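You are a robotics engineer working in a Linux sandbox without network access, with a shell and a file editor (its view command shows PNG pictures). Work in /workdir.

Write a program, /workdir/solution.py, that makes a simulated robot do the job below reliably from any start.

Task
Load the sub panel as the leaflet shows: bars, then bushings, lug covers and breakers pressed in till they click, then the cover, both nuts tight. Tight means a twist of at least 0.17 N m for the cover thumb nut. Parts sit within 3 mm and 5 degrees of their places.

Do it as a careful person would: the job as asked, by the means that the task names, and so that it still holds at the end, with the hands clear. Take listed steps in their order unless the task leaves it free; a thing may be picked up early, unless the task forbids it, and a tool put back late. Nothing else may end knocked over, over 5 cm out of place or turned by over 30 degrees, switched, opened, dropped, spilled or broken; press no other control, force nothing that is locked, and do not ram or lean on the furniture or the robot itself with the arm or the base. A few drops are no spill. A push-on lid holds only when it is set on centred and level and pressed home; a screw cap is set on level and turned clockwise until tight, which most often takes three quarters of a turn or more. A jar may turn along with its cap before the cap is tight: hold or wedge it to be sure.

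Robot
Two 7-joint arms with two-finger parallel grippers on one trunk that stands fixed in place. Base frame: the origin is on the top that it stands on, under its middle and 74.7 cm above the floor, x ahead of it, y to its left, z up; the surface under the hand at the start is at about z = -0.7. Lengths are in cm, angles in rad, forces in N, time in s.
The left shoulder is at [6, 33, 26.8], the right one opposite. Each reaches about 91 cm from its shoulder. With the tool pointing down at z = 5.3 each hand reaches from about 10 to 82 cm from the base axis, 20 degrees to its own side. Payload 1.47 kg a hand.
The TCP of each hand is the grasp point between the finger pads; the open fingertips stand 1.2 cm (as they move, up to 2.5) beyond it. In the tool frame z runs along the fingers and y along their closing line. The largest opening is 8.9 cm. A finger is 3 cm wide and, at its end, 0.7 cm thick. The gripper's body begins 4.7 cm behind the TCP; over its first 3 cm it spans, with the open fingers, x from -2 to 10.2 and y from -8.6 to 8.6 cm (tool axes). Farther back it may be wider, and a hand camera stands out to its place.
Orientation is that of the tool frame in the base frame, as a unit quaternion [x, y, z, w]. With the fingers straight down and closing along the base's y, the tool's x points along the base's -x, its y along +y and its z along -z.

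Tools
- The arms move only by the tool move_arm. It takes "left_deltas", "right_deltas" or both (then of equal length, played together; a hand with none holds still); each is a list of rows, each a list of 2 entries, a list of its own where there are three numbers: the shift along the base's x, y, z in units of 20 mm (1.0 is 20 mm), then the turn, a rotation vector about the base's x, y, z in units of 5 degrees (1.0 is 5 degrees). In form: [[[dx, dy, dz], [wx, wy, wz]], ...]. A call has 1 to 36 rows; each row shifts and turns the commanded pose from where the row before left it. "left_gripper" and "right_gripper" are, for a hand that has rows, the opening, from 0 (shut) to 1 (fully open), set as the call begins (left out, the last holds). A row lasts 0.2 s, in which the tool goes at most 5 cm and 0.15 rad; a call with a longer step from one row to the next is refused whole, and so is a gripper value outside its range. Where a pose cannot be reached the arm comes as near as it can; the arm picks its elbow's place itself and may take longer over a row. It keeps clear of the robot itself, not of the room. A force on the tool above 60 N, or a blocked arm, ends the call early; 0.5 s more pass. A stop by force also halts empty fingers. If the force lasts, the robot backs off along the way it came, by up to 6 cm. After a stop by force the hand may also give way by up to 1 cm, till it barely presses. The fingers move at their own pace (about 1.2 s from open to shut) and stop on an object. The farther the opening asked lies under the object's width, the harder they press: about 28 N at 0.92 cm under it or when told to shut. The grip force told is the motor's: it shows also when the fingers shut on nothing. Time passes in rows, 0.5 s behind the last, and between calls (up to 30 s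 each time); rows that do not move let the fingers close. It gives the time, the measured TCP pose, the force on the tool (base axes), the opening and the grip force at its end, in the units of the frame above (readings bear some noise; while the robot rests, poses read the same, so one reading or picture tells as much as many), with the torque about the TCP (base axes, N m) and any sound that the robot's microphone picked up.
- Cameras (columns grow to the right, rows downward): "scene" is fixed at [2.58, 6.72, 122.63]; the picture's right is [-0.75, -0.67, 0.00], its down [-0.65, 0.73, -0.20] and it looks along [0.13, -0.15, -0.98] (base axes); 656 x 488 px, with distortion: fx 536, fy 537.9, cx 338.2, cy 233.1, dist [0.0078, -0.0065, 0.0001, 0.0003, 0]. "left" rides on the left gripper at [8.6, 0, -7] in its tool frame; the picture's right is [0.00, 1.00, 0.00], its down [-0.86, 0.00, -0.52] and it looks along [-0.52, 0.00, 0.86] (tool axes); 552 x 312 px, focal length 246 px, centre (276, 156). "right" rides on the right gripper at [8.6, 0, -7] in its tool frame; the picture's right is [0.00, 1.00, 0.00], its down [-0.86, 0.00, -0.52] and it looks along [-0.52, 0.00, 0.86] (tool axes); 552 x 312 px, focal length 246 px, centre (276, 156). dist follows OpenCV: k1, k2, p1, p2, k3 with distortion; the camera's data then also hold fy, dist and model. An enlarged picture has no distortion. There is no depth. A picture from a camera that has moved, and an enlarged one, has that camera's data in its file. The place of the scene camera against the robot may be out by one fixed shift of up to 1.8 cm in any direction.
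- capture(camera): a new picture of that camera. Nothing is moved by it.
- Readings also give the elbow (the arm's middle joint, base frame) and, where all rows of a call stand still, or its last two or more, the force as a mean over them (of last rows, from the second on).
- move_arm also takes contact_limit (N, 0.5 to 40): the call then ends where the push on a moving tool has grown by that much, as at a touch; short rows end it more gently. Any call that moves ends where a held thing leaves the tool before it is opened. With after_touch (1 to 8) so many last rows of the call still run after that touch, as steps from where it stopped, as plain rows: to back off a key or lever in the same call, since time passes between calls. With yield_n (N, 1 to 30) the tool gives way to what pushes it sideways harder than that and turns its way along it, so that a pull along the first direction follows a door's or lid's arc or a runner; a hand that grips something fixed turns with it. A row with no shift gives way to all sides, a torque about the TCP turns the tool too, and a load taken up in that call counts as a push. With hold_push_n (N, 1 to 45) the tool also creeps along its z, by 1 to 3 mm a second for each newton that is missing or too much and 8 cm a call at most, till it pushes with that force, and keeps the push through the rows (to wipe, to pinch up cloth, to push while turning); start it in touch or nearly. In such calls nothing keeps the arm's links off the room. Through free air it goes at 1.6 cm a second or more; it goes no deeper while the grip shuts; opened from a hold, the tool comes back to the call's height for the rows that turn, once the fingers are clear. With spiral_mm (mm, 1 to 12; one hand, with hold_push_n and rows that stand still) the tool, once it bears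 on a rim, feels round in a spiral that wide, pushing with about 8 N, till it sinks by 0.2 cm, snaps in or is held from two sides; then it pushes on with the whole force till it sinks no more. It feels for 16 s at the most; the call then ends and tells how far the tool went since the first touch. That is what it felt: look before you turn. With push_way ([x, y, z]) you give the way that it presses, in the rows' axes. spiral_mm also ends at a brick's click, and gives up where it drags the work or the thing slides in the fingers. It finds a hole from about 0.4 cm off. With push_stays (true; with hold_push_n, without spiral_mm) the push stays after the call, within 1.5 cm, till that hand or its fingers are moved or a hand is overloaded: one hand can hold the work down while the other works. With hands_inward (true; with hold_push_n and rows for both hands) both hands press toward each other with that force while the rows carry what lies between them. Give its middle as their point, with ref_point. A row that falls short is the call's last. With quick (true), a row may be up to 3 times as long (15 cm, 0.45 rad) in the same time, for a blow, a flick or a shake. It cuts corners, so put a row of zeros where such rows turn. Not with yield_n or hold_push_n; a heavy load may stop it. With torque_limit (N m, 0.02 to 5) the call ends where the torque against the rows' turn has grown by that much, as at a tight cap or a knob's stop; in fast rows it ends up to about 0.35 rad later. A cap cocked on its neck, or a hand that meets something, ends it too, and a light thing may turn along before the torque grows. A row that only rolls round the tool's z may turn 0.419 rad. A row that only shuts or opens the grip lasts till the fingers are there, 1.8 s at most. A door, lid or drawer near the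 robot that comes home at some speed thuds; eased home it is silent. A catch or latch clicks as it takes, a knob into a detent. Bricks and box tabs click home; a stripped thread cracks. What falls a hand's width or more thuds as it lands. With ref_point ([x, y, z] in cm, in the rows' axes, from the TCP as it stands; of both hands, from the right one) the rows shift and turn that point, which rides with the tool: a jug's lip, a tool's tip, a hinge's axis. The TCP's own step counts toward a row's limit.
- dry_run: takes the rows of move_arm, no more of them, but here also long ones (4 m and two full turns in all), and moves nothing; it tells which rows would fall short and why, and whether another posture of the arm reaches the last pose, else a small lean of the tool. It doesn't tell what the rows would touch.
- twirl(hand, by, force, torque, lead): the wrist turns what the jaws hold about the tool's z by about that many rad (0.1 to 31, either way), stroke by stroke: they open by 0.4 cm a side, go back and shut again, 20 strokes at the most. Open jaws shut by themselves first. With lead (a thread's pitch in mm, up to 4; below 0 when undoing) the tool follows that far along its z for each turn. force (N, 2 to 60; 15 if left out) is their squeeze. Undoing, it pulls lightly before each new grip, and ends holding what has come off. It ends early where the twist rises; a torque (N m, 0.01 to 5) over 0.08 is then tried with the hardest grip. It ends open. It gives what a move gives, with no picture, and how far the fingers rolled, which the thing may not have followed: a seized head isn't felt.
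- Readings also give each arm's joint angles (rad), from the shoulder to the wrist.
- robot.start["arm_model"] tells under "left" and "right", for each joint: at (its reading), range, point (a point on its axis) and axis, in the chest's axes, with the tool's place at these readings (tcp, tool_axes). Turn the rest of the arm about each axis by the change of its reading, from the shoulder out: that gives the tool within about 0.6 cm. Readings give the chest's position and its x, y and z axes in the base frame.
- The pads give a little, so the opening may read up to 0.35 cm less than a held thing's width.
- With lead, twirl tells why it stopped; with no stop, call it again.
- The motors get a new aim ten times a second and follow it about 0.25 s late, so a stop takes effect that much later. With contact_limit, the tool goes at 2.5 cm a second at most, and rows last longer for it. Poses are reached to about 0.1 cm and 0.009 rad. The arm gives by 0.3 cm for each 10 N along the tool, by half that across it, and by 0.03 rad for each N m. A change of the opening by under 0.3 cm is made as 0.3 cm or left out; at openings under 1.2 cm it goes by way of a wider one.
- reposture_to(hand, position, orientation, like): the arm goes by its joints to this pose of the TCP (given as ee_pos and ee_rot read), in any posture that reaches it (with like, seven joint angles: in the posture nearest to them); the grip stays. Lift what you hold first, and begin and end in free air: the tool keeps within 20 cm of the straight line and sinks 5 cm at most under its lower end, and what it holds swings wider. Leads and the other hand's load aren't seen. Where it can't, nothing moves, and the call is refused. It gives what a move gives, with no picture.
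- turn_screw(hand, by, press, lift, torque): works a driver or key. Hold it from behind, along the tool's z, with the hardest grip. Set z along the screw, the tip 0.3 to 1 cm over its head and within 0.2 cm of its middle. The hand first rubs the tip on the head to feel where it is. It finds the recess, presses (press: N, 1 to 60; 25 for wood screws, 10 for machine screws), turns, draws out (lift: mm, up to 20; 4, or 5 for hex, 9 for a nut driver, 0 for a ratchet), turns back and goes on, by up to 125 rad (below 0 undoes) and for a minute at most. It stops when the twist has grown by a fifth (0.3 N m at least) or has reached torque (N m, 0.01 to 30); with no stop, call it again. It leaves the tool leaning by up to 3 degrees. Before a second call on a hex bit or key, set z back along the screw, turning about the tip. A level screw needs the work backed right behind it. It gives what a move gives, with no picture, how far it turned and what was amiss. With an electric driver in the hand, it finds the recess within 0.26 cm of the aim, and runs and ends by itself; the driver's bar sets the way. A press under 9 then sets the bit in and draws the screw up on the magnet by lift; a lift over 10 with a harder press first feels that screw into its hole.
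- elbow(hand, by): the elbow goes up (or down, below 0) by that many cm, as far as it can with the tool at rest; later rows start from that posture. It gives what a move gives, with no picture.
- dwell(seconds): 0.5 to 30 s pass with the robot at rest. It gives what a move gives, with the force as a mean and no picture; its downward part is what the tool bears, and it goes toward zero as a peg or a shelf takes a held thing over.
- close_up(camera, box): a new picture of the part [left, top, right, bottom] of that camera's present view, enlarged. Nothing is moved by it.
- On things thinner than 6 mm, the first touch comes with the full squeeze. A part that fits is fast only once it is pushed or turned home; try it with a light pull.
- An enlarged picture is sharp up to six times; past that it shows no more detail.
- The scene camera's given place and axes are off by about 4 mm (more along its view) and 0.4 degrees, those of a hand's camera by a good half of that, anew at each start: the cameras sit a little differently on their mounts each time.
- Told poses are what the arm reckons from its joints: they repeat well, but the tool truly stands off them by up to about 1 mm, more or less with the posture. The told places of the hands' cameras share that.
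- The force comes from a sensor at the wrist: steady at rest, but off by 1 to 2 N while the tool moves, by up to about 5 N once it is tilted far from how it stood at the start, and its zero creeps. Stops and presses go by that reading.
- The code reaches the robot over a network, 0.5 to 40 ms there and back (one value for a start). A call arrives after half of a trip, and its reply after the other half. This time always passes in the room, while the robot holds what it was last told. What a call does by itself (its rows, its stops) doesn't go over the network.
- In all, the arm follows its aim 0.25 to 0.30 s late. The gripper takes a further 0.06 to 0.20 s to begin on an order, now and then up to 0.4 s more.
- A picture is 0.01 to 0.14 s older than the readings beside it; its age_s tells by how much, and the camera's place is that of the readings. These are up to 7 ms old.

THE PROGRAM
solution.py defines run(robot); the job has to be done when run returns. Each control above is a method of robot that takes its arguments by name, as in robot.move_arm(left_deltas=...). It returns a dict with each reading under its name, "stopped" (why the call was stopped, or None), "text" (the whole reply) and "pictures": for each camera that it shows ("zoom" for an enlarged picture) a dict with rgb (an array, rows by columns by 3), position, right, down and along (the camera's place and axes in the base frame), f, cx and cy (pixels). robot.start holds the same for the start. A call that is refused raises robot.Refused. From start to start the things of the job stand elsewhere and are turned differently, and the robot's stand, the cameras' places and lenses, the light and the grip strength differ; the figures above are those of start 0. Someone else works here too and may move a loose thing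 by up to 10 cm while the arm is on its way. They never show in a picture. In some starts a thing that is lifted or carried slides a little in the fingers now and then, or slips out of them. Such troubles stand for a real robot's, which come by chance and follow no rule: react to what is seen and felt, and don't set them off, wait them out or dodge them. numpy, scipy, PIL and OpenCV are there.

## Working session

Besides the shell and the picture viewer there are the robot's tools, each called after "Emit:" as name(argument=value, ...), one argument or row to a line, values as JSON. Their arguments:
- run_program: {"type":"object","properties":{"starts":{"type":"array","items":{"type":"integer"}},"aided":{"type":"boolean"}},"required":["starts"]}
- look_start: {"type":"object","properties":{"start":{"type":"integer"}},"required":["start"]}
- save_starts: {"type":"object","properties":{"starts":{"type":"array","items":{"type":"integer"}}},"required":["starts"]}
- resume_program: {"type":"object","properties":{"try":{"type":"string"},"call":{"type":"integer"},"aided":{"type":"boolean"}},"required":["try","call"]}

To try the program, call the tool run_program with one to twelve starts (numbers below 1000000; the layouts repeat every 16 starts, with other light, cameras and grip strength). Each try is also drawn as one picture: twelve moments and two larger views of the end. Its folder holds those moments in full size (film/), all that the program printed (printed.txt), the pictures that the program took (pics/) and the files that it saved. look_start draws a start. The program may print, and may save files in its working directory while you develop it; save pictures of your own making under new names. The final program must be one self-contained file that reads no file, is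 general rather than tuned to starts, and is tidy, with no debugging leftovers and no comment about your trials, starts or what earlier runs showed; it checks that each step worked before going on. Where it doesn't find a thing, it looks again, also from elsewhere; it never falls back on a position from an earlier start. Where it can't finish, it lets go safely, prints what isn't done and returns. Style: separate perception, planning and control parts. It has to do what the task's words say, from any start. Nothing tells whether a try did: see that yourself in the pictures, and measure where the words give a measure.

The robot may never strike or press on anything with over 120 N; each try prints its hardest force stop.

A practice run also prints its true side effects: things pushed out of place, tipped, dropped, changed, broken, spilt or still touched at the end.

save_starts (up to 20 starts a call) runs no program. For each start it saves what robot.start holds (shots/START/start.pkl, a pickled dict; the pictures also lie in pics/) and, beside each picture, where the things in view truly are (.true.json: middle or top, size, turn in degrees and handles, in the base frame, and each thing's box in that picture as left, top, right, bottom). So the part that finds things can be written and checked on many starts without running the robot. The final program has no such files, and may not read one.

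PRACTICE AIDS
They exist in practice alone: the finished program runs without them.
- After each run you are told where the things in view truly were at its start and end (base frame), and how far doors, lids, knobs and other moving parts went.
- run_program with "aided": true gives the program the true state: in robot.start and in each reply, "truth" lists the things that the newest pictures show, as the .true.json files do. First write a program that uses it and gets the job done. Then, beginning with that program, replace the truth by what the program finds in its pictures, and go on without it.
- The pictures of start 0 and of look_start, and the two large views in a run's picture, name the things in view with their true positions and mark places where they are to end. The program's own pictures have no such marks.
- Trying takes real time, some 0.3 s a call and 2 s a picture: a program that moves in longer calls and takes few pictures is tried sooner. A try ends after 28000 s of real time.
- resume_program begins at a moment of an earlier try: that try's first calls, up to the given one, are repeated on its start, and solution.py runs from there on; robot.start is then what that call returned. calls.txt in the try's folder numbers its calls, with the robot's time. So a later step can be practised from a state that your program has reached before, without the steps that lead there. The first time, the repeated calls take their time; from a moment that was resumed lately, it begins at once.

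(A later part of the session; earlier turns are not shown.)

```bash
cd /workdir && cat src/a_geometry.py src/b_models.py
```

```text
"""Load the sub panel: bars, bushings, lug covers, breakers, cover and nuts.

The file has five parts: geometry and models, perception, planning, control,
and the job itself. Lengths are in cm, forces in N, poses are 4 x 4 matrices
in the base frame unless a name or comment says otherwise.
"""
import heapq
import itertools
from dataclasses import dataclass, field
from functools import cached_property, lru_cache

import cv2
import numpy as np
from scipy import ndimage
from scipy.spatial.transform import Rotation

RANDOM = np.random.default_rng(0)


class Trouble(Exception):
    """A step did not work out; the caller may try it another way."""


class Lost(Trouble):
    """The part in question is not where it was thought to be."""


class Misfit(Trouble):
    """The part is still in the fingers, but cannot go into its seat as it is held."""


# =============================================================================
# Geometry
# =============================================================================

def shift(x=0.0, y=0.0, z=0.0):
    pose = np.eye(4)
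    pose[:3, 3] = x, y, z
    return pose


def twist(step):
    """The pose of a shift step[:3] and a rotation vector step[3:]."""
    pose = shift(*step[:3])
    pose[:3, :3] = Rotation.from_rotvec(step[3:]).as_matrix()
    return pose


def turn(axis, degrees):
    step = np.zeros(6)
    step[3 + "xyz".index(axis)] = np.radians(degrees)
    return twist(step)


def inverse(pose):
    return np.linalg.inv(pose)


def moved(pose, points):
    """Points (n, 3) carried by one pose, or by each of a stack of poses."""
    return points @ np.swapaxes(pose[..., :3, :3], -1, -2) + pose[..., None, :3, 3]


def gap(start, end):
    """Shift and rotation vector, in base axes, from one pose to another."""
    spin = end[..., :3, :3] @ np.swapaxes(start[..., :3, :3], -1, -2)
    return np.concatenate([end[..., :3, 3] - start[..., :3, 3],
                           Rotation.from_matrix(spin).as_rotvec()], axis=-1)


def nudged(pose, step):
    """The pose after a shift and a turn about its own origin, in base axes."""
    return shift(*pose[:3, 3]) @ twist(step) @ shift(*-pose[:3, 3]) @ pose


def raised(pose, height):
    return shift(z=height) @ pose


def heading(pose):
    """Direction of the pose's x axis on the table, in degrees."""
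    return np.degrees(np.arctan2(pose[1, 0], pose[0, 0]))


def length(vectors):
    return np.linalg.norm(vectors, axis=-1)


def spread(half, spacing):
    """Evenly spaced values from -half to half, both ends included."""
    return np.linspace(-half, half, int(np.ceil(2 * half / spacing)) + 1)


class Shape:
    """A set of boxes and cylinders. One without height is a flat mark."""

    def __init__(self, poses=(), halves=(), rounds=()):
        self.poses = np.reshape(poses, (-1, 4, 4))
        self.halves = np.reshape(halves, (-1, 3)).astype(float)
        self.rounds = np.array(rounds, bool).reshape(-1)

    def __add__(self, other):
        return Shape(np.concatenate([self.poses, other.poses]),
                     np.concatenate([self.halves, other.halves]),
                     np.concatenate([self.rounds, other.rounds]))

    def __getitem__(self, index):
        return Shape(self.poses[index], self.halves[index], self.rounds[index])

    def at(self, pose):
        return Shape(pose @ self.poses, self.halves, self.rounds)

    def grown(self, margin):
        solid = self.halves[:, 2] > 0
        return Shape(self.poses[solid], self.halves[solid] + margin, self.rounds[solid])

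    def near(self, point, reach):
        """Only the solids that may come within reach of a point."""
        local = np.einsum("ki,kij->kj", point - self.poses[:, :3, 3], self.poses[:, :3, :3])
        return self[length(np.maximum(np.abs(local) - self.halves, 0)) < reach]

    def cut(self, height):
        """The solids that reach through a height, drawn out far above and below it."""
        rise = np.abs(self.poses[:, 2, :3])
        through = np.abs(self.poses[:, 2, 3] - height) < (rise * self.halves).sum(1)
        upright = rise[:, 2] > 0.9
        return Shape(self.poses[through], (self.halves + 50 * (rise > 0.9))[through],
                     (self.rounds & upright)[through])

    def solids(self):
        for pose, half, is_round in zip(self.poses, self.halves, self.rounds):
            if half[2] > 0:
                yield pose, half, is_round

    def distance(self, points, reach=10.0):
        """Signed distance of each point from the solids, at most reach."""
        flat = points.reshape(-1, 3).astype(np.float32).T.copy()
        nearest = np.full(flat.shape[1], reach, np.float32)
        for pose, half, is_round in self.solids():
            bound = np.abs(pose[:3, :3]) @ half + reach
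            close = np.flatnonzero((np.abs(flat[0] - np.float32(pose[0, 3])) < bound[0])
                                   & (np.abs(flat[1] - np.float32(pose[1, 3])) < bound[1])
                                   & (np.abs(flat[2] - np.float32(pose[2, 3])) < bound[2]))
            local = pose[:3, :3].T @ (flat[:, close] - pose[:3, 3:])
            over = np.abs(local) - half[:, None]
            if is_round:
                over = np.stack([np.hypot(local[0], local[1]) - half[0], over[2]])
            outside = np.sqrt((np.maximum(over, 0) ** 2).sum(0))
            nearest[close] = np.minimum(nearest[close], outside + np.minimum(over.max(0), 0))
        return nearest.reshape(points.shape[:-1])

    def hides(self, eye, points):
        """Whether a solid lies between the eye and each point."""
        hidden = np.zeros(len(points), bool)
        for pose, half, is_round in self.solids():
            origin = (eye - pose[:3, 3]) @ pose[:3, :3]
            rays = ((points - eye) @ pose[:3, :3]).T + 1e-9
            near = (-np.sign(rays) * half[:, None] - origin[:, None]) / rays
            far = (np.sign(rays) * half[:, None] - origin[:, None]) / rays
            enter, leave = np.maximum(near.max(0), 0), np.minimum(far.min(0), 1)
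            if is_round:
                square = rays[0] ** 2 + rays[1] ** 2
                middle = -(origin[:2] @ rays[:2]) / square
                root = middle ** 2 - (origin[:2] @ origin[:2] - half[0] ** 2) / square
                root = np.sqrt(np.maximum(root, 0))
                enter, leave = np.maximum(enter, middle - root), np.minimum(leave, middle + root)
            hidden |= enter < leave
        return hidden

    def skin(self, spacing):
        """Points all over the surfaces of the solids."""
        parts = []
        for pose, half, is_round in self.solids():
            grid = np.stack(np.meshgrid(*[spread(h, spacing) for h in half]), -1).reshape(-1, 3)
            grid = grid[(np.abs(grid) > half - 1e-6).any(1)]
            if is_round:
                grid[:, :2] *= np.minimum(1, half[0] / (length(grid[:, :2]) + 1e-9))[:, None]
            parts.append(moved(pose, grid))
        return np.concatenate(parts)

    def outline(self, eye, spacing):
        """Points and directions of the edges that show to the eye."""
        points, tangents = [], []
        for pose, half, is_round in zip(self.poses, self.halves, self.rounds):
            edges = cylinder_edges if is_round else box_edges
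            for spots, tangent in edges(half, (eye - pose[:3, 3]) @ pose[:3, :3], spacing):
                points.append(moved(pose, spots))
                tangents.append(np.broadcast_to(tangent, spots.shape) @ pose[:3, :3].T)
        if not points:
            return np.zeros((0, 3)), np.zeros((0, 3))
        points, tangents = np.concatenate(points), np.concatenate(tangents)
        free = ~self.grown(-0.02).hides(eye, points)
        return points[free], tangents[free]


def stations(half, spacing):
    """Places along an edge that keep clear of its ends."""
    count = max(1, int(round(2 * half / spacing)))
    return (np.arange(count) + 0.5 - count / 2) * 2 * max(half - 0.1, half / 2) / count


def box_edges(half, eye, spacing):
    for axis in range(3):
        first, second = (axis + 1) % 3, (axis + 2) % 3
        for signs in itertools.product((-1, 1), repeat=2):
            corner = np.zeros(3)
            corner[[first, second]] = np.array(signs)
            if half[2] == 0:
                shows = corner[2] > 0 and eye[2] > 0
            else:
                shows = (corner * eye > half)[[first, second]].any()
            if shows and half[axis] > 0.2:
                tangent = np.eye(3)[axis]
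                yield corner * half + stations(half[axis], spacing)[:, None] * tangent, tangent


def cylinder_edges(half, eye, spacing):
    radius, up = half[0], np.array([0.0, 0.0, 1.0])
    angles = np.linspace(0, 2 * np.pi, max(8, int(2 * np.pi * radius / spacing)), endpoint=False)
    out = np.stack([np.cos(angles), np.sin(angles), 0 * angles], 1)
    for sign in (1, -1) if half[2] else (1,):
        shows = (sign * eye[2] > half[2]) | ((out @ eye > radius) & (half[2] > 0))
        yield out[shows] * radius + sign * half[2] * up, np.cross(up, out[shows])
    away = np.hypot(eye[0], eye[1])
    if half[2] > 0.2 and away > 2 * radius:
        for sign in (1, -1):
            angle = np.arctan2(eye[1], eye[0]) + sign * np.arccos(radius / away)
            foot = radius * np.array([np.cos(angle), np.sin(angle), 0])
            yield foot + stations(half[2], spacing)[:, None] * up, up


def box(x, y, z):
    """A box from a (low, high) pair, or from a half width, along each axis."""
    ends = np.array([sorted(a) if np.ndim(a) else (-a, a) for a in (x, y, z)], float)
    return Shape(shift(*ends.mean(1)), (ends[:, 1] - ends[:, 0]) / 2, [False])


def cylinder(x, y, diameter, z):
    return Shape(shift(x, y, np.mean(z)), [diameter / 2, diameter / 2, (z[1] - z[0]) / 2], [True])


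def union(shapes):
    return sum(shapes, Shape())


# =============================================================================
# Models: the panel, its parts and the robot
# =============================================================================
# The panel's frame lies on the table under its middle. Its x runs along the
# row of breakers, away from the lugs; its y points to the neutral bar.

FLOOR, PAN, RIM = 2.1, 4.5, 8.9
PITCH = 2.54
PIN_X, PIN_Y, POST_TOP = 5.5, 6.3, 4.5
HOLE_X, HOLE_Y = 12.6, 3.0
LUG_X, LUG_Y, LUG_FOOT = -12.78, 2.6, 3.9
STUDS, STUD_TOP = ((-13.6, 7.1), (13.6, -7.1)), 10.6
COVER_THICK, KNOB_Y = 0.25, 5.0
SHOULDER, FACE = 4.2, 5.6
LABEL_Y = (-0.61, 1.21)
# The row of breakers: each label, its middle in pitches and its poles.
WAYS = (("60 A", -3.0, 2), ("20 A", -1.5, 1), ("15 A", -0.5, 1),
        ("30 A", 1.0, 2), ("GFI", 2.5, 1), ("15 A", 3.5, 1))

LABELS = union(box((x * PITCH - n * PITCH / 2 + 0.19, x * PITCH + n * PITCH / 2 - 0.19),
                   LABEL_Y, (PAN, PAN)) for _, x, n in WAYS)
CASE = union([box(15.25, (8.5 * s, 8.75 * s), (FLOOR - 0.2, RIM)) for s in (-1, 1)]
             + [box((15.0 * s, 15.25 * s), 8.75, (FLOOR - 0.2, RIM)) for s in (-1, 1)]
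             + [box(15.0, 8.5, (FLOOR - 0.2, FLOOR))])
BATTENS = union(box((7 * s, 11 * s), 10.85, (0, FLOOR - 0.25)) for s in (-1, 1))
INSIDE = union(
    [box(10.35, 3.9, (FLOOR, PAN)), box((-13.55, -10.35), 3.9, (FLOOR, LUG_FOOT))]
    + [box(10.35, (3.9 * s, 4.15 * s), (FLOOR, 5.3)) for s in (-1, 1)]
    + [box((x * PITCH - 0.07, x * PITCH + 0.07), (2.03, 3.25), (PAN, 5.6))
       for x in np.arange(-3.5, 4)]
    + [cylinder(PIN_X * a, PIN_Y * b, d, z) for a in (-1, 1) for b in (-1, 1)
       for d, z in ((1.4, (FLOOR, POST_TOP)), (0.5, (POST_TOP, 5.7)))]
    + [box((LUG_X - 0.7, LUG_X + 0.7), (LUG_Y * s - 0.7, LUG_Y * s + 0.7), (LUG_FOOT, 5.3))
       for s in (-1, 1)]
    + [cylinder(HOLE_X, HOLE_Y * s, 2.2, (FLOOR, FLOOR)) for s in (-1, 1)]
    + [cylinder(x, y, d, z) for x, y in STUDS
       for d, z in ((1.4, (FLOOR, RIM)), (0.6, (RIM, STUD_TOP)))])
PANEL = CASE + INSIDE + LABELS

# The leaflet's frame lies under the middle of its front edge, x pointing behind it.
LEAFLET_FACE = box((0, 29.7), 21.0, (-0.2, 0)).at(turn("y", -62))
LEAFLET = LEAFLET_FACE + box((7, 19.5), 16.0, (0, 12)) + box((0.5, 19.5), 21.0, (0, 1))


# How paints show: red and blue against green, then lightness against the table, all as logs.
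PAINTS = {"black": (0, 0, -0.8), "grey": (0, 0, 0.2), "white": (0, 0, 0.65),
          "copper": (0.5, -0.45, 0.1), "yellow": (0.26, -1.4, 0.5), "red": (1.0, -0.2, -0.1),
          "orange": (0.62, -0.67, 0.1), "blue": (-0.38, 0.58, -0.15), "green": (-0.5, -0.42, -0.5)}


@dataclass(frozen=True, eq=False)
class Kind:
    """A kind of part. Its frame lies under its middle when it stands as it will in the panel."""

    name: str
    shape: Shape
    paints: tuple   # the colours of its first solids
    rests: tuple    # the turns from upright into each outline that it can show on the table
    twins: tuple    # the turns about its middle that change that outline little
    folds: int      # how many ways round it fits its place; 0 if any way does
    faces: tuple    # boxes and cylinders that the fingers may take across their y
    holds: tuple    # places (x, y, z) for the fingertips that leave it free to go into the panel
    leans: tuple = (0,)     # and the angles by which the fingers may lean there

    @cached_property
    def middle(self):
        points = self.shape.skin(1.0)
        return shift(*(points.min(0) + points.max(0)) / 2)

    def lying(self, attitude):
        """Its pose in that attitude with its middle over the origin and its lowest point at 0."""
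        pose = attitude @ inverse(self.middle)
        return raised(pose, -moved(pose, self.shape.skin(0.5))[:, 2].min())

    @cached_property
    def spins(self):
        """The turns about its z that make no difference to it."""
        return np.array([turn("z", a) for a in range(0, 360, 360 // (self.folds or 36))])

    def is_usual(self, pose):
        """Whether it lies as such parts mostly do: in its first rest, or the mirror of it."""
        return pose[2, 2] > -0.5 and abs(pose[2, :3] @ self.rests[0][2, :3]) > 0.9

    def lookalikes(self, pose):
        return [pose @ self.middle @ twin @ inverse(self.middle) for twin in self.twins]


SAME, QUARTER = np.eye(4), turn("z", 90)
ON_SIDE, ON_END, OVER = turn("y", 90), turn("x", 90), turn("x", 180)


def breaker(name, poles, body, toggle, extra=Shape()):
    """The slot that takes the stab is at the +y end; the toggle is nearer the other."""
    side = poles * PITCH / 2 - 0.05
    block, crown = box(side, 3.78, (0, SHOULDER)), box(side, 2.18, (SHOULDER, FACE))
    shape = block + box(side - 0.7, (-1.2, -0.4), (FACE, 6.6)) + crown + extra
    faces = (crown, block, box(3.78, side, (0, SHOULDER)).at(QUARTER),
             box(side, (0, FACE), (-2.18, -0.8)).at(ON_END))
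    return Kind(name, shape, (body, toggle), (ON_SIDE, SAME, ON_END), (SAME, turn("z", 180)), 1,
                faces, ((max(0.0, 1.7 - side), 0, SHOULDER + 0.15),))


def bar(name, metal):
    block = box(7.0, 0.55, (0, 1.6))
    holes = union(cylinder(PIN_X * s, 0, 0.6, (0.8, 0.8)) for s in (-1, 1))
    slots = union(box((x - 0.25, x + 0.25), 0.05, (1.6, 1.6)) for x in range(-4, 5))
    return Kind(name, block + slots + (holes + holes.at(OVER)).at(shift(z=0.8)), (metal,), (SAME, ON_END), (SAME, OVER), 2,
                (block, box(7.0, (0, 1.6), 0.55).at(ON_END)), tuple((x, 0, 0.7) for x in (0, -2, 2)))


NEUTRAL_BAR, GROUND_BAR = bar("neutral bar", "grey"), bar("ground bar", "copper")
BREAKERS = {"60 A": breaker("60 A breaker", 2, "black", "red"),
            "30 A": breaker("30 A breaker", 2, "grey", "green"),
            "20 A": breaker("20 A breaker", 1, "grey", "orange"),
            "15 A": breaker("15 A breaker", 1, "black", "blue"),
            "GFI": breaker("GFI breaker", 1, "white", "black", cylinder(0, 0.3, 0.7, (FACE, 5.85)))}
HEAD, DISC = cylinder(0, 0, 2.9, (0.8, 2.2)), cylinder(0, 0, 2.66, (0.3, 1.5))
BUSHING = Kind("bushing", union(
    [HEAD, cylinder(0, 0, 2.1, (0, 0.8)), cylinder(0, 0, 2.6, (2.3, 2.3)),
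     cylinder(0, 0, 1.6, (2.3, 2.3)), cylinder(0, 0, 1.6, (0, 0)).at(OVER)]),
    ("black",), (SAME, ON_END, OVER), (SAME, OVER), 0, (HEAD,), ((0, 0, 1.55),), (0, -10, 10))
CUBE = box(1.04, 1.04, (0, 2.08))
LUG_COVER = Kind("lug cover", CUBE + box(1.05, 1.05, (1.8, 1.8)) + box(0.75, 0.75, (0, 0)).at(OVER),
                 ("yellow",), (SAME,), (SAME, OVER, *(turn(a, d) for a in "xy" for d in (-90, 90))),
                 4, (CUBE,), ((0, 0, 1.1),), (0, -10, 10))
NUT = Kind("thumb nut", DISC + cylinder(0, 0, 1.3, (0, 0.3)) + cylinder(0, 0, 0.64, (1.5, 1.5)),
           ("grey",), (SAME, ON_END), (SAME,), 0, (DISC,), ((0, 0, 0.45),))
KNOBS = tuple(cylinder(0, KNOB_Y * s, 2.17, (1.4, 2.5)) for s in (-1, 1))
COVER = Kind("cover", union(
    [box(15.55, 9.05, (0, COVER_THICK)), *KNOBS, box(10.2, 2.35, (COVER_THICK, COVER_THICK))]
    + [cylinder(0, KNOB_Y * s, 1.35, (COVER_THICK, 1.4)) for s in (-1, 1)]
    + [cylinder(x, y, 0.82, (COVER_THICK, COVER_THICK)) for x, y in STUDS]),
    ("grey", "black"), (SAME,), (SAME,), 2, KNOBS[:1], ((0, -KNOB_Y, COVER_THICK + 0.1),))


@dataclass(frozen=True, eq=False)
class Seat:
    """A place in the panel for a part."""

    kind: Kind
    pose: np.ndarray    # in the panel's frame
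    lead: float         # how far above its place the part first meets the panel
    clicks: bool = False
    proud: float = 0.0  # how far above its place the gripper still has to be well clear
    aside: float = 0.0  # how far along x it keeps from its neighbour on the way down


# The steps of the leaflet, in their order.
SEATS = (Seat(NEUTRAL_BAR, shift(0, PIN_Y, POST_TOP), 1.2),
         Seat(GROUND_BAR, shift(0, -PIN_Y, POST_TOP), 1.2),
         *(Seat(BUSHING, shift(HOLE_X, y, FLOOR - 0.8), 0.8, True, 0.4) for y in (HOLE_Y, -HOLE_Y)),
         *(Seat(LUG_COVER, shift(LUG_X, y, LUG_FOOT), 1.4, True, 0.3) for y in (LUG_Y, -LUG_Y)),
         *(Seat(BREAKERS[label], shift(x * PITCH, 0, PAN), 1.1, True, aside=0.4)
           for label, x, _ in WAYS),
         Seat(COVER, shift(z=RIM), STUD_TOP - RIM),
         *(Seat(NUT, shift(x, y, RIM + COVER_THICK), STUD_TOP - RIM - COVER_THICK) for x, y in STUDS))

# What belongs to the robot's stand: the camera mast and the arms' base plates.
MAST = (cylinder(0, 0, 11.0, (-2, 9)) + box((-11, 7.5), 3.0, (9, 12))
        + cylinder(0, 0, 5.0, (0, 70)).at(shift(-0.5, 0, 11) @ turn("y", -12))
        + box((-24, 0), 9.0, (70, 92)))
PLATES = union(box((-4, 13.6), (26.4 * s, 39.6 * s), (-2, 0))
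               + cylinder(6, 33 * s, 12.8, (0, 1.2)) for s in (-1, 1))
COLUMNS = union(cylinder(6, 33 * s, 11.0, (0, 32)) for s in (-1, 1))

OPEN = 8.88
CAMERA = np.array([[0, -0.8555, -0.5178, 8.6], [1, 0, 0, 0],
                   [0, -0.5178, 0.8555, -7.0], [0, 0, 0, 1]])
# The pads of the fully open fingers, as the camera sees them.
PADS = union(box(1.47, (4.47 * s, 5.27 * s), (-2.6, 1.15)) for s in (-1, 1))
# Capsules round the right arm standing straight up, from its shoulder: the
# number of joints before the link, two ends and a radius.
LINKS = ((0, (0, 0, -22), (0, 0, -11), 5.0),
         (1, (0, 0, -11), (0, 0, 0), 5.0), (1, (0, 0, 0), (0, 5, 0), 5.2),
         (2, (0, 8.5, 0), (0, 8.5, 11), 5.2), (2, (0, 8.5, 11), (0, 0, 15), 5.0),
         (3, (0, 0, 17), (5, 0, 28.5), 5.0), (3, (5.25, 0, 29.3), (5.25, -4, 29.3), 5.0),
         (4, (5.25, -8.5, 29.3), (-1, -8, 39), 4.6), (4, (-1, -8, 39), (-2.5, 0, 42), 4.6),
         (4, (-2.5, 0, 42), (-2.5, 0, 49), 4.5),
         (5, (-2.5, 0, 49), (-2.5, -6.5, 58), 3.6), (5, (-2.5, -6.5, 58), (-2.5, -6, 63.5), 4.0),
         (6, (-2.5, -4, 63.5), (-2.5, 0, 63.5), 4.6), (6, (-2.5, 0, 63.5), (-10.1, 0, 62), 4.5),
         (6, (-10.1, 0, 61), (-10.1, 0, 71), 4.3))


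def fingertip(opening):
    """How far the fingertips stand beyond the TCP; they swing on 5.5 cm links."""
    return np.sqrt(5.5 ** 2 - (opening / 2 - 0.89) ** 2) - 3.0


def strut(start, end, half_x, half_thick):
    """A box between two (y, z) places of the tool frame."""
    (y, z), along = np.add(start, end) / 2, np.subtract(end, start)
    angle = np.degrees(np.arctan2(along[1], along[0]))
    return box(half_x, length(along) / 2, half_thick).at(shift(0, y, z) @ turn("x", angle))


def fingers_shape(opening):
    y, tip = opening / 2, fingertip(opening)
    elbow = (np.interp(opening, (0, 2.9, 5.3, OPEN), (4.8, 6.1, 7.1, 8.2)),
             np.interp(opening, (0, 2.9, 5.3, OPEN), (-4.0, -4.5, -5.3, -6.8)))
    joint, heel = (y + 1.05, tip - 4.6), (y + 2.9, tip - 6.2)
    finger = (box(1.5, (y, y + 0.75), (tip - 3.9, tip))
              + box(0.85, (y + 0.75, y + 1.25), (tip - 3.9, tip - 1.0))
              + box(1.4, (y + 0.3, y + 1.7), (tip - 5.3, tip - 3.9))
              + strut(joint, heel, 1.3, 0.65) + strut(heel, elbow, 0.7, 0.6)
              + strut(np.add(elbow, (0.1, 0.4)), (3.5, -9.3), 0.7, 0.55)
              + strut(joint, (2.0, -7.6), 1.4, 0.6))
    return finger + finger.at(turn("z", 180))


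HOUSING = (box(2.6, 5.2, (-8.0, -4.7)) + box(3.5, 5.2, (-15.0, -8.0))
           + box((-5.7, -3.3), 1.7, (-11.8, -7.8)))
CAMERA_CASE = box(1.3, 1.3, (-2.7, -0.2)).at(CAMERA) + box((3.5, 8), 0.6, (-12, -8.5))


@lru_cache(maxsize=None)
def gripper_points(opening, spacing=0.8):
    return np.concatenate([fingers_shape(opening).skin(spacing), HOUSING.skin(2 * spacing),
                           CAMERA_CASE.skin(2 * spacing)])
```

```bash
cd /workdir && cat src/c1_vision.py
```

```text
# =============================================================================
# Perception: pictures, and models fitted to their edges
# =============================================================================

class Lens:
    """What is learnt of one camera: how it sits on its hand, and how it shows colours."""

    def __init__(self):
        self.fix = np.eye(4)
        self.table, self.grey = np.array([-0.15, -0.25]), np.zeros(2)

    @property
    def contrast(self):
        return length(self.table - self.grey)

    def learn_colours(self, views):
        """Most of what shows over the work area is either green table or grey."""
        area = np.stack(np.meshgrid(np.arange(15, 60), np.arange(-50, 50), 0), -1).reshape(-1, 3)
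        colours = np.concatenate([v.colours(area[v.sees(area)]) for v in views
                                  if v.lens is self and v.sees(area).any()])
        tints = tint(colours[(colours.max(1) > 40) & (colours.max(1) < 240)])
        is_table = tints.sum(1) < np.percentile(tints.sum(1), 60)
        for _ in range(5):
            self.table, self.grey = (np.median(tints[k], axis=0) for k in (is_table, ~is_table))
            is_table = length(tints - self.table) < length(tints - self.grey)


class View:
    """A picture from a hand's camera, and where it was taken from."""

    def __init__(self, shot, lens, tool, opening):
        self.rgb, self.lens, self.tool = shot["rgb"], lens, tool
        self.told = shift(*shot["position"])
        axes = np.transpose([shot["right"], shot["down"], shot["along"]])
        self.told[:3, :3] = Rotation.from_matrix(axes).as_matrix()
        self.focal, self.centre = shot["f"], np.array([shot["cx"], shot["cy"]]) - 0.5
        self.fingers = fingers_shape(opening).grown(0.15).at(tool)

    @property
    def camera(self):
        return self.told @ self.lens.fix

    @property
    def eye(self):
        return self.camera[:3, 3]

    @cached_property
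    def smooth(self):
        return cv2.GaussianBlur(self.rgb.astype(np.float32), (0, 0), 0.8)

    @cached_property
    def grain(self):
        """The slope that a faint edge has to beat."""
        return 2.5 * float(np.median(length(self.smooth[::3, 2:] - self.smooth[::3, :-2]))) + 2

    @cached_property
    def edge_field(self):
        """For each pixel the direction across its edge, as a vector of twice the angle."""
        dx, dy = (cv2.Sobel(self.smooth, -1, *order) / 4 for order in ((1, 0), (0, 1)))
        xx, yy, xy = ((a * b).sum(2) for a, b in ((dx, dx), (dy, dy), (dx, dy)))
        return np.dstack([xx - yy, 2 * xy]) / (xx + yy + 2 * self.grain ** 2)[..., None]

    def blurred_edges(self, width):
        return cv2.GaussianBlur(self.edge_field, (0, 0), width) * max(1, 0.8 * width)

    def project(self, points):
        camera = self.camera
        local = (points - camera[:3, 3]) @ camera[:3, :3]
        return self.centre + self.focal * local[..., :2] / np.maximum(local[..., 2:], 1e-3)

    def rays(self, pixels):
        local = (pixels - self.centre) / self.focal
        return np.concatenate([local, np.ones_like(local[..., :1])], -1) @ self.camera[:3, :3].T

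    def on_level(self, pixels, height):
        """The points at that height which the pixels show."""
        rays = self.rays(pixels)
        return self.eye + rays * (height - self.eye[2]) / np.minimum(rays[..., 2:], -1e-3)

    def scale(self, point):
        """Pixels to the cm at a point."""
        return self.focal / max(1.0, (point - self.eye) @ self.camera[:3, 2])

    def frames(self, pixels, border=3):
        return ((pixels > border) & (pixels < np.array(self.rgb.shape[1::-1]) - border - 1)).all(-1)

    def sees(self, points, blockers=Shape()):
        seen = self.frames(self.project(points))
        seen[seen] = ~(self.fingers + blockers).hides(self.eye, points[seen])
        return seen

    def colours(self, points):
        return sample(self.rgb, self.project(points)[None])[0].astype(float)

    def covered(self, shape):
        """A mask of the pixels that the solids cover."""
        mask, camera = np.zeros(self.rgb.shape[:2], np.uint8), self.camera
        for k, half in enumerate(shape.halves):
            points = shape[k].skin(max(half.min(), half.max() / 4))
            points = points[(points - camera[:3, 3]) @ camera[:3, 2] > 2]
            if len(points):
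                cv2.fillConvexPoly(mask, cv2.convexHull(np.int32(self.project(points))), 1)
        return mask.astype(bool)

    @cached_property
    def bare_colour(self):
        """The colour of the bare table here, or None if too little of it shows."""
        colours = self.smooth[::3, ::3].reshape(-1, 3)
        bare = length(tint(colours) - self.lens.table) < 0.3 * self.lens.contrast
        return np.median(colours[bare], axis=0) if bare.mean() > 0.03 else None

    @cached_property
    def clutter(self):
        """0 where the picture shows bare table, 1 where it shows anything else."""
        if self.bare_colour is None:
            return np.ones(self.rgb.shape[:2], np.float32)
        off = length(tint(self.smooth) - tint(self.bare_colour)) / self.lens.contrast
        dark = 1 - 2 * self.smooth[..., 1] / self.bare_colour[1]
        robot = self.covered(self.fingers + MAST + COLUMNS)
        return np.maximum.reduce([2.5 * off - 0.6, 3 * dark - 0.7, robot]).clip(0, 1).astype("f4")

    def likeness(self, points, paint):
        """From 0 to 1, how much each point looks like the paint."""
        colours, wanted = self.colours(points), np.array(PAINTS[paint])
        off = length(tint(colours) - self.lens.grey - wanted[:2]) / (0.12 + 0.4 * length(wanted[:2]))
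        if self.bare_colour is not None:
            light = np.log((colours.max(1) + 1) / self.bare_colour[1])
            off = np.hypot(off, (np.maximum(light, -0.8) - wanted[2]) / 0.5)
        return np.exp(-off ** 2 / 2) * sample(self.clutter, self.project(points)[None])[0]


def tint(rgb):
    """Red and blue against green, on a scale that brightness does not change."""
    logs = np.log(rgb + 6.0)
    return logs[..., ::2] - logs[..., 1:2]


def sample(image, pixels):
    """The image between its pixels, at an array (rows, columns, 2) of places."""
    return cv2.remap(image, pixels.astype(np.float32), None, cv2.INTER_LINEAR,
                     borderMode=cv2.BORDER_REPLICATE)


def edge_normals(view, points, tangents):
    """Where edge points show in the view, and the direction across each edge."""
    pixels = view.project(points)
    along = view.project(points + 0.05 * tangents) - pixels
    along /= length(along)[..., None] + 1e-9
    return pixels, along[..., ::-1] * (1, -1)


def visible_edges(view, shape, pose, blockers, spacing):
    """Edge points and their directions, in the shape's frame, that the view shows."""
    points, tangents = shape.outline(moved(inverse(pose), view.eye[None])[0], spacing)
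    seen = view.sees(moved(pose, points), blockers)
    return points[seen], tangents[seen]


def nearest_edges(view, pixels, normals, reach):
    """How far along its normal the likeliest edge lies from each pixel, and how clear it is."""
    steps = np.arange(-int(2 * reach) - 3, int(2 * reach) + 4) / 2
    line = pixels[:, None] + steps[:, None] * normals[:, None]
    aside = normals[:, None, ::-1] * (1.5, -1.5)
    profile = sum(sample(view.smooth, line + k * aside) for k in (-1, 0, 1)) / 3
    slope = length(profile[:, 4:] - profile[:, :-4])
    before, here, after = slope[:, :-2], slope[:, 1:-1], slope[:, 2:]
    clear = np.where((here >= before) & (here > after), here ** 2 / (here ** 2 + view.grain ** 2), 0)
    best = np.argmax(clear * here ** 0.3 * np.exp(-(steps[3:-3] / reach) ** 2), axis=1)
    before, here, after, clear = (a[np.arange(len(best)), best] for a in (before, here, after, clear))
    between = 0.25 * (after - before) / np.maximum(2 * here - before - after, 1e-6)
    return steps[3:-3][best] + np.clip(between, -0.25, 0.25), clear


def edge_equations(view, pose, points, tangents, reach):
    """For each edge point: its miss in pixels, its weight, and how pose and lens move it."""
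    placed, camera = moved(pose, points), view.camera
    pixels, normals = edge_normals(view, placed, tangents @ pose[:3, :3].T)
    misses, clear = nearest_edges(view, pixels, normals, reach)
    local = (placed - camera[:3, 3]) @ camera[:3, :3]
    across = np.concatenate([normals, -(normals * local[:, :2] / local[:, 2:]).sum(1)[:, None]], 1)
    across *= view.focal / local[:, 2:]
    pull = across @ camera[:3, :3].T
    by_pose = np.concatenate([pull, np.cross(placed - pose[:3, 3], pull)], 1)
    by_lens = -np.concatenate([across, np.cross(local, across)], 1)
    return misses, clear, by_pose, by_lens


def robust_step(slopes, misses, weights, reach, drift, leeway):
    """The step that explains the misses best, where going far beyond the leeway costs."""
    step, stiffness = np.zeros(len(leeway)), 1 / np.maximum(leeway, 1e-5) ** 2
    for width in (reach, reach / 2, reach / 3):
        trust = weights / (1 + ((misses - slopes @ step) / width) ** 2) ** 2
        normal = slopes.T @ (slopes * trust[:, None]) + np.diag(stiffness)
        step = np.linalg.solve(normal, slopes.T @ (trust * misses) - stiffness * drift)
    return step


def fit(shape, pose, views, leeway, blockers=Shape(), reach=0.4, spacing=0.3, frame=SAME):
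    """Draw a pose onto the edges in the views, from up to about reach cm away.

    The leeway tells how far it may go along and about each axis of the frame.
    Gives the pose and the share of its edges that the views bear out.
    """
    prior, support, axes = pose, 0.0, np.kron(np.eye(2), frame[:3, :3])
    for stage, share in enumerate((1, 0.7, 0.5, 0.35, 0.25, 0.15, 0.1)):
        if stage in (0, 3):
            edges = [(v, *visible_edges(v, shape, pose, blockers, spacing)) for v in views]
            edges = [e for e in edges if len(e[1]) > 3]
        if not edges:
            return pose, 0.0
        reaches = [max(1.5, share * reach * v.scale(pose[:3, 3])) for v, _, _ in edges]
        rows = [edge_equations(v, pose, p, t, r) for (v, p, t), r in zip(edges, reaches)]
        misses, clear, slopes, _ = map(np.concatenate, zip(*rows))
        pose = nudged(pose, axes @ robust_step(slopes @ axes, misses, clear, np.mean(reaches),
                                               gap(prior, pose) @ axes, np.array(leeway, float)))
        support = float(np.mean(clear * (np.abs(misses) < 1.3)))
    return pose, support


def edge_evidence(shape, poses, views, blockers=Shape(), blur=0.15, spacing=0.5):
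    """How well the views bear out each edge point, at each of many poses near the first."""
    evidence = [np.zeros((len(poses), 1))]
    for view in views:
        points, tangents = visible_edges(view, shape, poses[0], blockers, spacing)
        if len(points) < 4:
            continue
        doubled = view.blurred_edges(round(max(0.6, blur * view.scale(poses[0][:3, 3])), 1))
        pixels, n = edge_normals(view, moved(poses, points),
                                 tangents @ np.swapaxes(poses[:, :3, :3], 1, 2))
        found = sample(doubled, pixels)
        evidence.append((found[..., 0] * (n[..., 0] ** 2 - n[..., 1] ** 2)
                         + found[..., 1] * 2 * n[..., 0] * n[..., 1]) * view.frames(pixels))
    return np.hstack(evidence)


def search(shape, pose, views, scatter, blockers=Shape(), blur=0.3, spacing=0.5, frame=SAME):
    """The best pose among random ones about a guess, drawn ever closer."""
    guesses, axes = pose[None], np.kron(np.eye(2), frame[:3, :3])
    for share in (1, 0.4, 0.15):
        steps = (RANDOM.uniform(-share, share, (700, 6)) * scatter) @ axes.T
        steps[0] = 0
        poses = guesses[np.arange(len(steps)) % len(guesses)].copy()
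        poses[:, :3, :3] = Rotation.from_rotvec(steps[:, 3:]).as_matrix() @ poses[:, :3, :3]
        poses[:, :3, 3] += steps[:, :3]
        scores = edge_evidence(shape, poses, views, blockers, blur * share ** 0.5, spacing).sum(1)
        guesses = poses[np.argsort(-scores)[:6]]
    return guesses[0]


def pad_edges(view):
    """The edges of the open fingers' pads that the view shows, in the tool's frame."""
    points, tangents = PADS.outline(moved(inverse(view.tool), view.eye[None])[0], 0.6)
    seen = view.frames(view.project(moved(view.tool, points))) & (points[:, 2] > -2.4)
    return points[seen], tangents[seen]


def calibrate(pose, stations):
    """Fit the panel's pose together with the way each camera sits on its hand.

    Each station holds the views from one posture, in which the arm may be a little off.
    The panel shows how a camera is turned; the open fingers beside it show where it is.
    """
    fits = [fit(PANEL, search(PANEL, pose, views, (0.8, 0.8, 0.8, 0, 0, 0.015), blur=0.4, spacing=1.2),
                views, (1, 1, 1, 0.1, 0.1, 0.1), spacing=0.8) for views in stations]
    stations = [views for views, (_, support) in zip(stations, fits) if support > 0.5]
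    if len(stations) < 4:
        raise Trouble("the panel does not show clearly")
    offsets = np.array([gap(pose, seen)[:3] for seen, support in fits if support > 0.5])
    lenses = list(dict.fromkeys(views[0].lens for views in stations))
    leeway = np.array([9, 9, 9, 0, 0, 1] + [0.3, 0.3, 0.3, 0.01, 0.01, 0.01] * len(lenses)
                      + [0.05] * offsets.size)

    def equations(view, owner, edges, reach, station=None):
        misses, clear, by_pose, by_lens = edge_equations(
            view, owner, *edges, max(1.5, reach * view.scale(owner[:3, 3])))
        slopes = ([by_pose * (station is not None)] + [by_lens * (k is view.lens) for k in lenses]
                  + [by_pose[:, :3] * (k == station) for k in range(len(stations))])
        return np.hstack(slopes), misses, clear

    for stage, reach in enumerate((0.3, 0.25, 0.4, 0.3, 0.2, 0.15, 0.1, 0.1)):
        rows = []
        for station, views in enumerate(stations):
            seen = shift(*offsets[station]) @ pose
            for view in views:
                edges, pads = visible_edges(view, PANEL, seen, Shape(), 0.6), pad_edges(view)
                if len(edges[0]) > 3:
                    rows.append(equations(view, seen, edges, reach, station))
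                if len(pads[0]) > 3 and stage > 1:
                    rows.append(equations(view, view.tool, pads, reach))
        drift = np.concatenate([np.zeros(6), *(gap(SAME, k.fix) for k in lenses), *offsets])
        step = robust_step(*map(np.concatenate, zip(*rows)), 25 * reach, drift, leeway)
        pose, offsets = nudged(pose, step[:6]), offsets + step[-offsets.size:].reshape(-1, 3)
        for lens, change in zip(lenses, step[6:-offsets.size].reshape(-1, 6)):
            lens.fix = lens.fix @ twist(change)
    return pose
```

```bash
cd /workdir && cat src/c2_table.py src/c9_scene.py
```

```text
# =============================================================================
# Perception: what lies where on the table
# =============================================================================

class TableMap:
    """Level slices through the room, carved out wherever a view sees bare table behind."""

    def __init__(self, views, table, low, high, cell):
        self.views, self.table, self.cell, self.low = views, table, cell, np.array(low, float)
        self.size = tuple(np.ceil((high - self.low) / cell).astype(int))
        self.slices = {}

    def places(self, height):
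        """The middles of all cells at a height over the table: (rows, columns, 3)."""
        x, y = np.meshgrid(*[self.low[k] + self.cell * np.arange(self.size[k]) for k in (0, 1)])
        return np.dstack([x, y, np.full_like(x, self.table + height)])

    def slice(self, height):
        """1 where something may be at that height over the table, 0 where nothing is."""
        height = round(height, 1)
        if height not in self.slices:
            filled = np.ones(self.size[::-1], np.float32)
            for view in self.views:
                lens = np.diag([view.focal, view.focal, 1.0])
                lens[:2, 2] = view.centre
                grid = np.diag([self.cell, self.cell, 0.0])
                grid[:, 2] = np.append(self.low, self.table + height) - view.eye
                mapping = lens @ view.camera[:3, :3].T @ grid
                seen = cv2.warpPerspective(view.clutter, mapping, self.size, borderValue=1,
                                           flags=cv2.INTER_LINEAR | cv2.WARP_INVERSE_MAP)
                depth = (mapping[2, 0] * np.arange(self.size[0]) + mapping[2, 2]
                         + mapping[2, 1] * np.arange(self.size[1])[:, None])
                np.minimum(filled, seen, out=filled, where=depth > 0)
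            self.slices[height] = filled
        return self.slices[height]

    def matches(self, shape, height, known=Shape(), count=1):
        """Scores and poses at which the shape's cut at a height suits the map, the best first.

        Cells that the known things take up speak neither for nor against it.
        """
        filled = self.slice(height).copy()
        filled[known.distance(self.places(height), 1) < 0.2] = 0.4
        section = shape.cut(height - 0.1)
        radius = length(shape.skin(1.0)[:, :2]).max()
        cells = int(radius / self.cell) + 6
        x, y = np.meshgrid(*[self.cell * np.arange(-cells, cells + 1)] * 2)
        points = np.dstack([x, y, np.full_like(x, height)])
        best, yaws, first = np.full_like(filled, -1), np.zeros_like(filled), None
        for yaw in np.linspace(0, 360, 4 * int(0.7 * radius / self.cell + 1), endpoint=False):
            away = section.at(turn("z", yaw)).distance(points) / self.cell
            inside, ring = away < -0.5, (away > 1) & (away < 4)
            if first is None:
                first = inside
            elif (first != inside).sum() < 3:
                break
            kernel = np.float32(inside / inside.sum() - ring / ring.sum())
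            scores = cv2.filter2D(filled, -1, kernel, borderType=cv2.BORDER_REPLICATE)
            yaws[scores > best] = yaw
            best = np.maximum(best, scores)
        found = []
        for _ in range(count):
            _, score, _, cell = cv2.minMaxLoc(best)
            place = self.low + self.cell * np.array(cell)
            found.append((score, shift(*place, self.table) @ turn("z", yaws[cell[::-1]])))
            cv2.circle(best, cell, int(0.6 * radius / self.cell) + 2, -1, -1)
        return found

    def boxes(self, mask, heights):
        """An upright box round each patch of a mask, the largest first."""
        contours, _ = cv2.findContours(np.uint8(mask), cv2.RETR_EXTERNAL, cv2.CHAIN_APPROX_SIMPLE)
        found = []
        for contour in sorted(contours, key=cv2.contourArea, reverse=True):
            middle, size, yaw = cv2.minAreaRect(contour)
            place = shift(*self.low + self.cell * np.array(middle), self.table) @ turn("z", yaw)
            found.append(box(*(np.array(size) + 1) * self.cell / 2, heights).at(place))
        return union(found)

    def table_top(self):
        """A tall box over the table's top."""
        return self.boxes(ndimage.binary_opening(self.slice(0) < 0.3, iterations=3), 500)[0]

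    def unexplained(self, known, top):
        """Low boxes round whatever is neither bare table nor a known thing."""
        places = self.places(0.8)
        unknown = ((self.slice(0.8) > 0.5) & (known.distance(places, 2) > 0.6)
                   & (top.distance(places) < -3))
        return self.boxes(ndimage.binary_opening(unknown), (0, 2.5))


def showing(views, point, count, beyond=10):
    """The views that show a point most sharply, or miss it by few pixels."""
    return sorted((v for v in views if v.frames(v.project(point), -beyond)
                   and (point - v.eye) @ v.camera[:3, 2] > 0), key=lambda v: -v.scale(point))[:count]


def find_panel(chart):
    """The panel's pose: first from its rim, then which way round from its insides."""
    _, pose = chart.matches(box(15.25, 8.75, (0, RIM)), RIM)[0]
    views = showing(chart.views, pose[:3, 3], 12, 40)
    found = []
    for way in (0, 180):
        guess = search(PANEL, pose @ turn("z", way), views, (1.2, 1.2, 1.2, 0, 0, 0.06),
                       blur=0.6, spacing=1.5)
        found.append(fit(PANEL, guess, views, (1, 1, 1, 0, 0, 0.1), reach=0.6, spacing=1.0))
    return max(found, key=lambda f: f[1])


def find_leaflet(chart, known):
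    """The leaflet's pose from the line that it stands on, or None if there is none."""
    score, pose = chart.matches(box((0, 10), 21.0, (0, 1)), 0.5, known)[0]
    found = [fit(LEAFLET_FACE, pose @ way, chart.views, (2, 2, 0, 0, 0, 0.1), reach=1.5, spacing=1.0)
             for way in (SAME, shift(x=10) @ turn("z", 180))]
    pose, support = max(found, key=lambda f: f[1])
    return pose if support > 0.25 else None


def find_cover(chart, known):
    """The cover lies on a wooden rest, and may slope."""
    plate = box(15.3, 8.8, (0, 2))
    found = []
    for _, pose in chart.matches(plate, 1.6, known, 2):
        views = showing(chart.views, pose[:3, 3], 10, 250)
        pose = search(COVER.shape, raised(pose, 1.3), views, (1.5, 1.5, 1, 0.1, 0.1, 0.06),
                      blur=0.6, spacing=1.0)
        found.append(fit(COVER.shape, pose, views, (1, 1, 1, 0.1, 0.1, 0.1), reach=0.8, spacing=0.6))
    pose, support = max(found, key=lambda f: f[1])
    return pose if support > 0.35 else None


def paint_match(kind, pose, views, blockers):
    """From 0 to 1, how well the part's colours show where they should."""
    matches = []
    for k, paint in enumerate(kind.paints):
        solid, rest = kind.shape[k].at(pose), kind.shape[np.arange(len(kind.shape.poses)) != k]
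        points = solid.grown(-0.2).skin(max(0.3, solid.halves.max() / 4))
        if k == 0:
            points = points[points[:, 2] > points[:, 2].max() - 0.2] + (0, 0, 0.2)
        shown = [(v, points[v.sees(points, blockers + rest.at(pose))]) for v in views]
        scores = [v.likeness(seen, paint) for v, seen in shown if len(seen)]
        matches.append(np.concatenate(scores).mean() if scores else 0.3)
    return float(np.mean(matches))


def judge(kind, pose, views, blockers, trust=0.0):
    """Fit a lying part near a pose, and tell which of its lookalike poses it is in.

    Trust speaks for the given one. Gives the pose, and from 0 to 1 how well its edges
    and its colours show.
    """
    leeway = (1, 1, 0.1, 0, 0, 0.3)
    pose, _ = fit(kind.shape, pose, views, leeway, blockers, 0.6)
    fits = [fit(kind.shape, twin, views, leeway, blockers, 0.25) for twin in kind.lookalikes(pose)]
    evidence = [edge_evidence(kind.shape, p[None], views, blockers, 0.03, 0.2) for p, _ in fits]
    colours = [paint_match(kind, p, views, blockers) for p, _ in fits]
    doubt = 4 / max(v.scale(pose[:3, 3]) for v in views)
    best = np.argmax([(e - 0.08).sum() / max(e.size for e in evidence) + c + doubt * kind.is_usual(p)
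                      + trust * (e is evidence[0]) for e, c, (p, _) in zip(evidence, colours, fits)])
    return *fits[best], colours[best]


def sightings(chart, kinds, known):
    """Likely poses for parts of these kinds, which are all of one size: (score, kind, pose)."""
    found = []
    for attitude in kinds[0].rests:
        lying = kinds[0].lying(attitude)
        body = kinds[0].shape[0].at(lying)
        height = body.skin(0.5)[:, 2].max()
        if body.rounds[0] and abs(attitude[2, 2]) < 0.5:
            height *= 0.7
        for outline, spot in chart.matches(kinds[0].shape.at(lying), height, known, len(kinds) + 3):
            if outline < 0.35:
                break
            pose = spot @ lying
            views, blockers = showing(chart.views, pose[:3, 3], 7), known.near(pose[:3, 3], 12)
            for kind in dict.fromkeys(kinds):
                if max(paint_match(kind, p, views[:4], blockers) for p in kind.lookalikes(pose)[:2]) > 0.2:
                    fitted, edges, colours = judge(kind, pose, views, blockers)
                    if edges > 0.3 and colours > 0.3:
                        found.append((outline + edges + colours + 0.3 * kind.is_usual(fitted),
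                                      kind, fitted))
    return sorted(found, key=lambda f: -f[0])


def find_parts(chart, kinds, known):
    """Poses on the table for as many of the listed kinds as show: a list of (kind, pose)."""
    def size(kind):
        return tuple(-kind.shape.halves[0][[1, 0]].round(1) * kind.shape.halves[0].prod().round(1))

    placed = []
    for _, group in itertools.groupby(sorted(kinds, key=size), key=size):
        wanted = list(group)
        for score, kind, pose in sightings(chart, wanted, known):
            body = kind.shape[0].at(pose).grown(-0.4).skin(1.0)
            if kind in wanted and score > 1.7 and known.distance(body).min() > -0.1:
                wanted.remove(kind)
                placed.append((kind, pose))
                known = known + kind.shape.at(pose)
    return placed


def find_in_hand(kind, pose, view, blockers):
    """The pose of a held part, which may have slid and turned between the pads, and its support.

    One view tells little of depth and pitch, so the fits are kept close to their guesses.
    """
    slew = 0.03 * (kind.folds in (1, 2))
    guesses = [search(kind.shape, pose, [view], scatter, blockers, 0.08, 0.2, view.tool)
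               for scatter in ((0.1, 0.1, 1.0, slew, 0.02, slew), (0.8, 0.1, 1.0, slew, 0.3, slew))]
    fits = [fit(kind.shape, guess, [view], (0.008, 0.008, 0.008, slew, 0.003, slew), blockers,
                0.15, 0.15, view.tool) for guess in (pose, *guesses)]
    return fits[np.argmax(np.subtract([support for _, support in fits], (0, 0.12, 0.2)))]


# =============================================================================
# Perception: what is known of the work
# =============================================================================

@dataclass(eq=False)
class Part:
    kind: Kind
    pose: np.ndarray
    seated: bool = False

    @property
    def shape(self):
        return self.kind.shape.at(self.pose)

    @property
    def middle(self):
        return (self.pose @ self.kind.middle)[:3, 3]


@dataclass
class Scene:
    """The table with all that is known to be on it."""

    table: float = -0.6
    top: Shape = None
    panel: np.ndarray = None
    fixtures: Shape = field(default_factory=Shape)
    strays: Shape = field(default_factory=Shape)
    parts: list = field(default_factory=list)

    def things(self, but=None):
        """All that stands on the table and is known for what it is, except one part."""
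        shapes = [MAST, PLATES, self.fixtures] + [p.shape for p in self.parts if p is not but]
        if self.panel is not None:
            shapes.append((CASE + INSIDE + BATTENS).at(self.panel))
        return union(shapes)

    def footprints(self):
        """What is known to hide the table."""
        return self.things() + COLUMNS + box(15.25, 8.75, (0, RIM)).at(self.panel)

    def obstacles(self, but=None):
        return self.things(but) + self.strays

    def room(self, but=None):
        """The obstacles together with the table top and the wall behind it."""
        return self.obstacles(but) + box(200, 200, (-50, self.table)) + box((75, 200), 200, (0, 200))

    def missing(self):
        kinds = [seat.kind for seat in SEATS]
        for part in self.parts:
            kinds.remove(part.kind)
        return kinds

    def loose(self, kind):
        return [p for p in self.parts if p.kind is kind and not p.seated]
```

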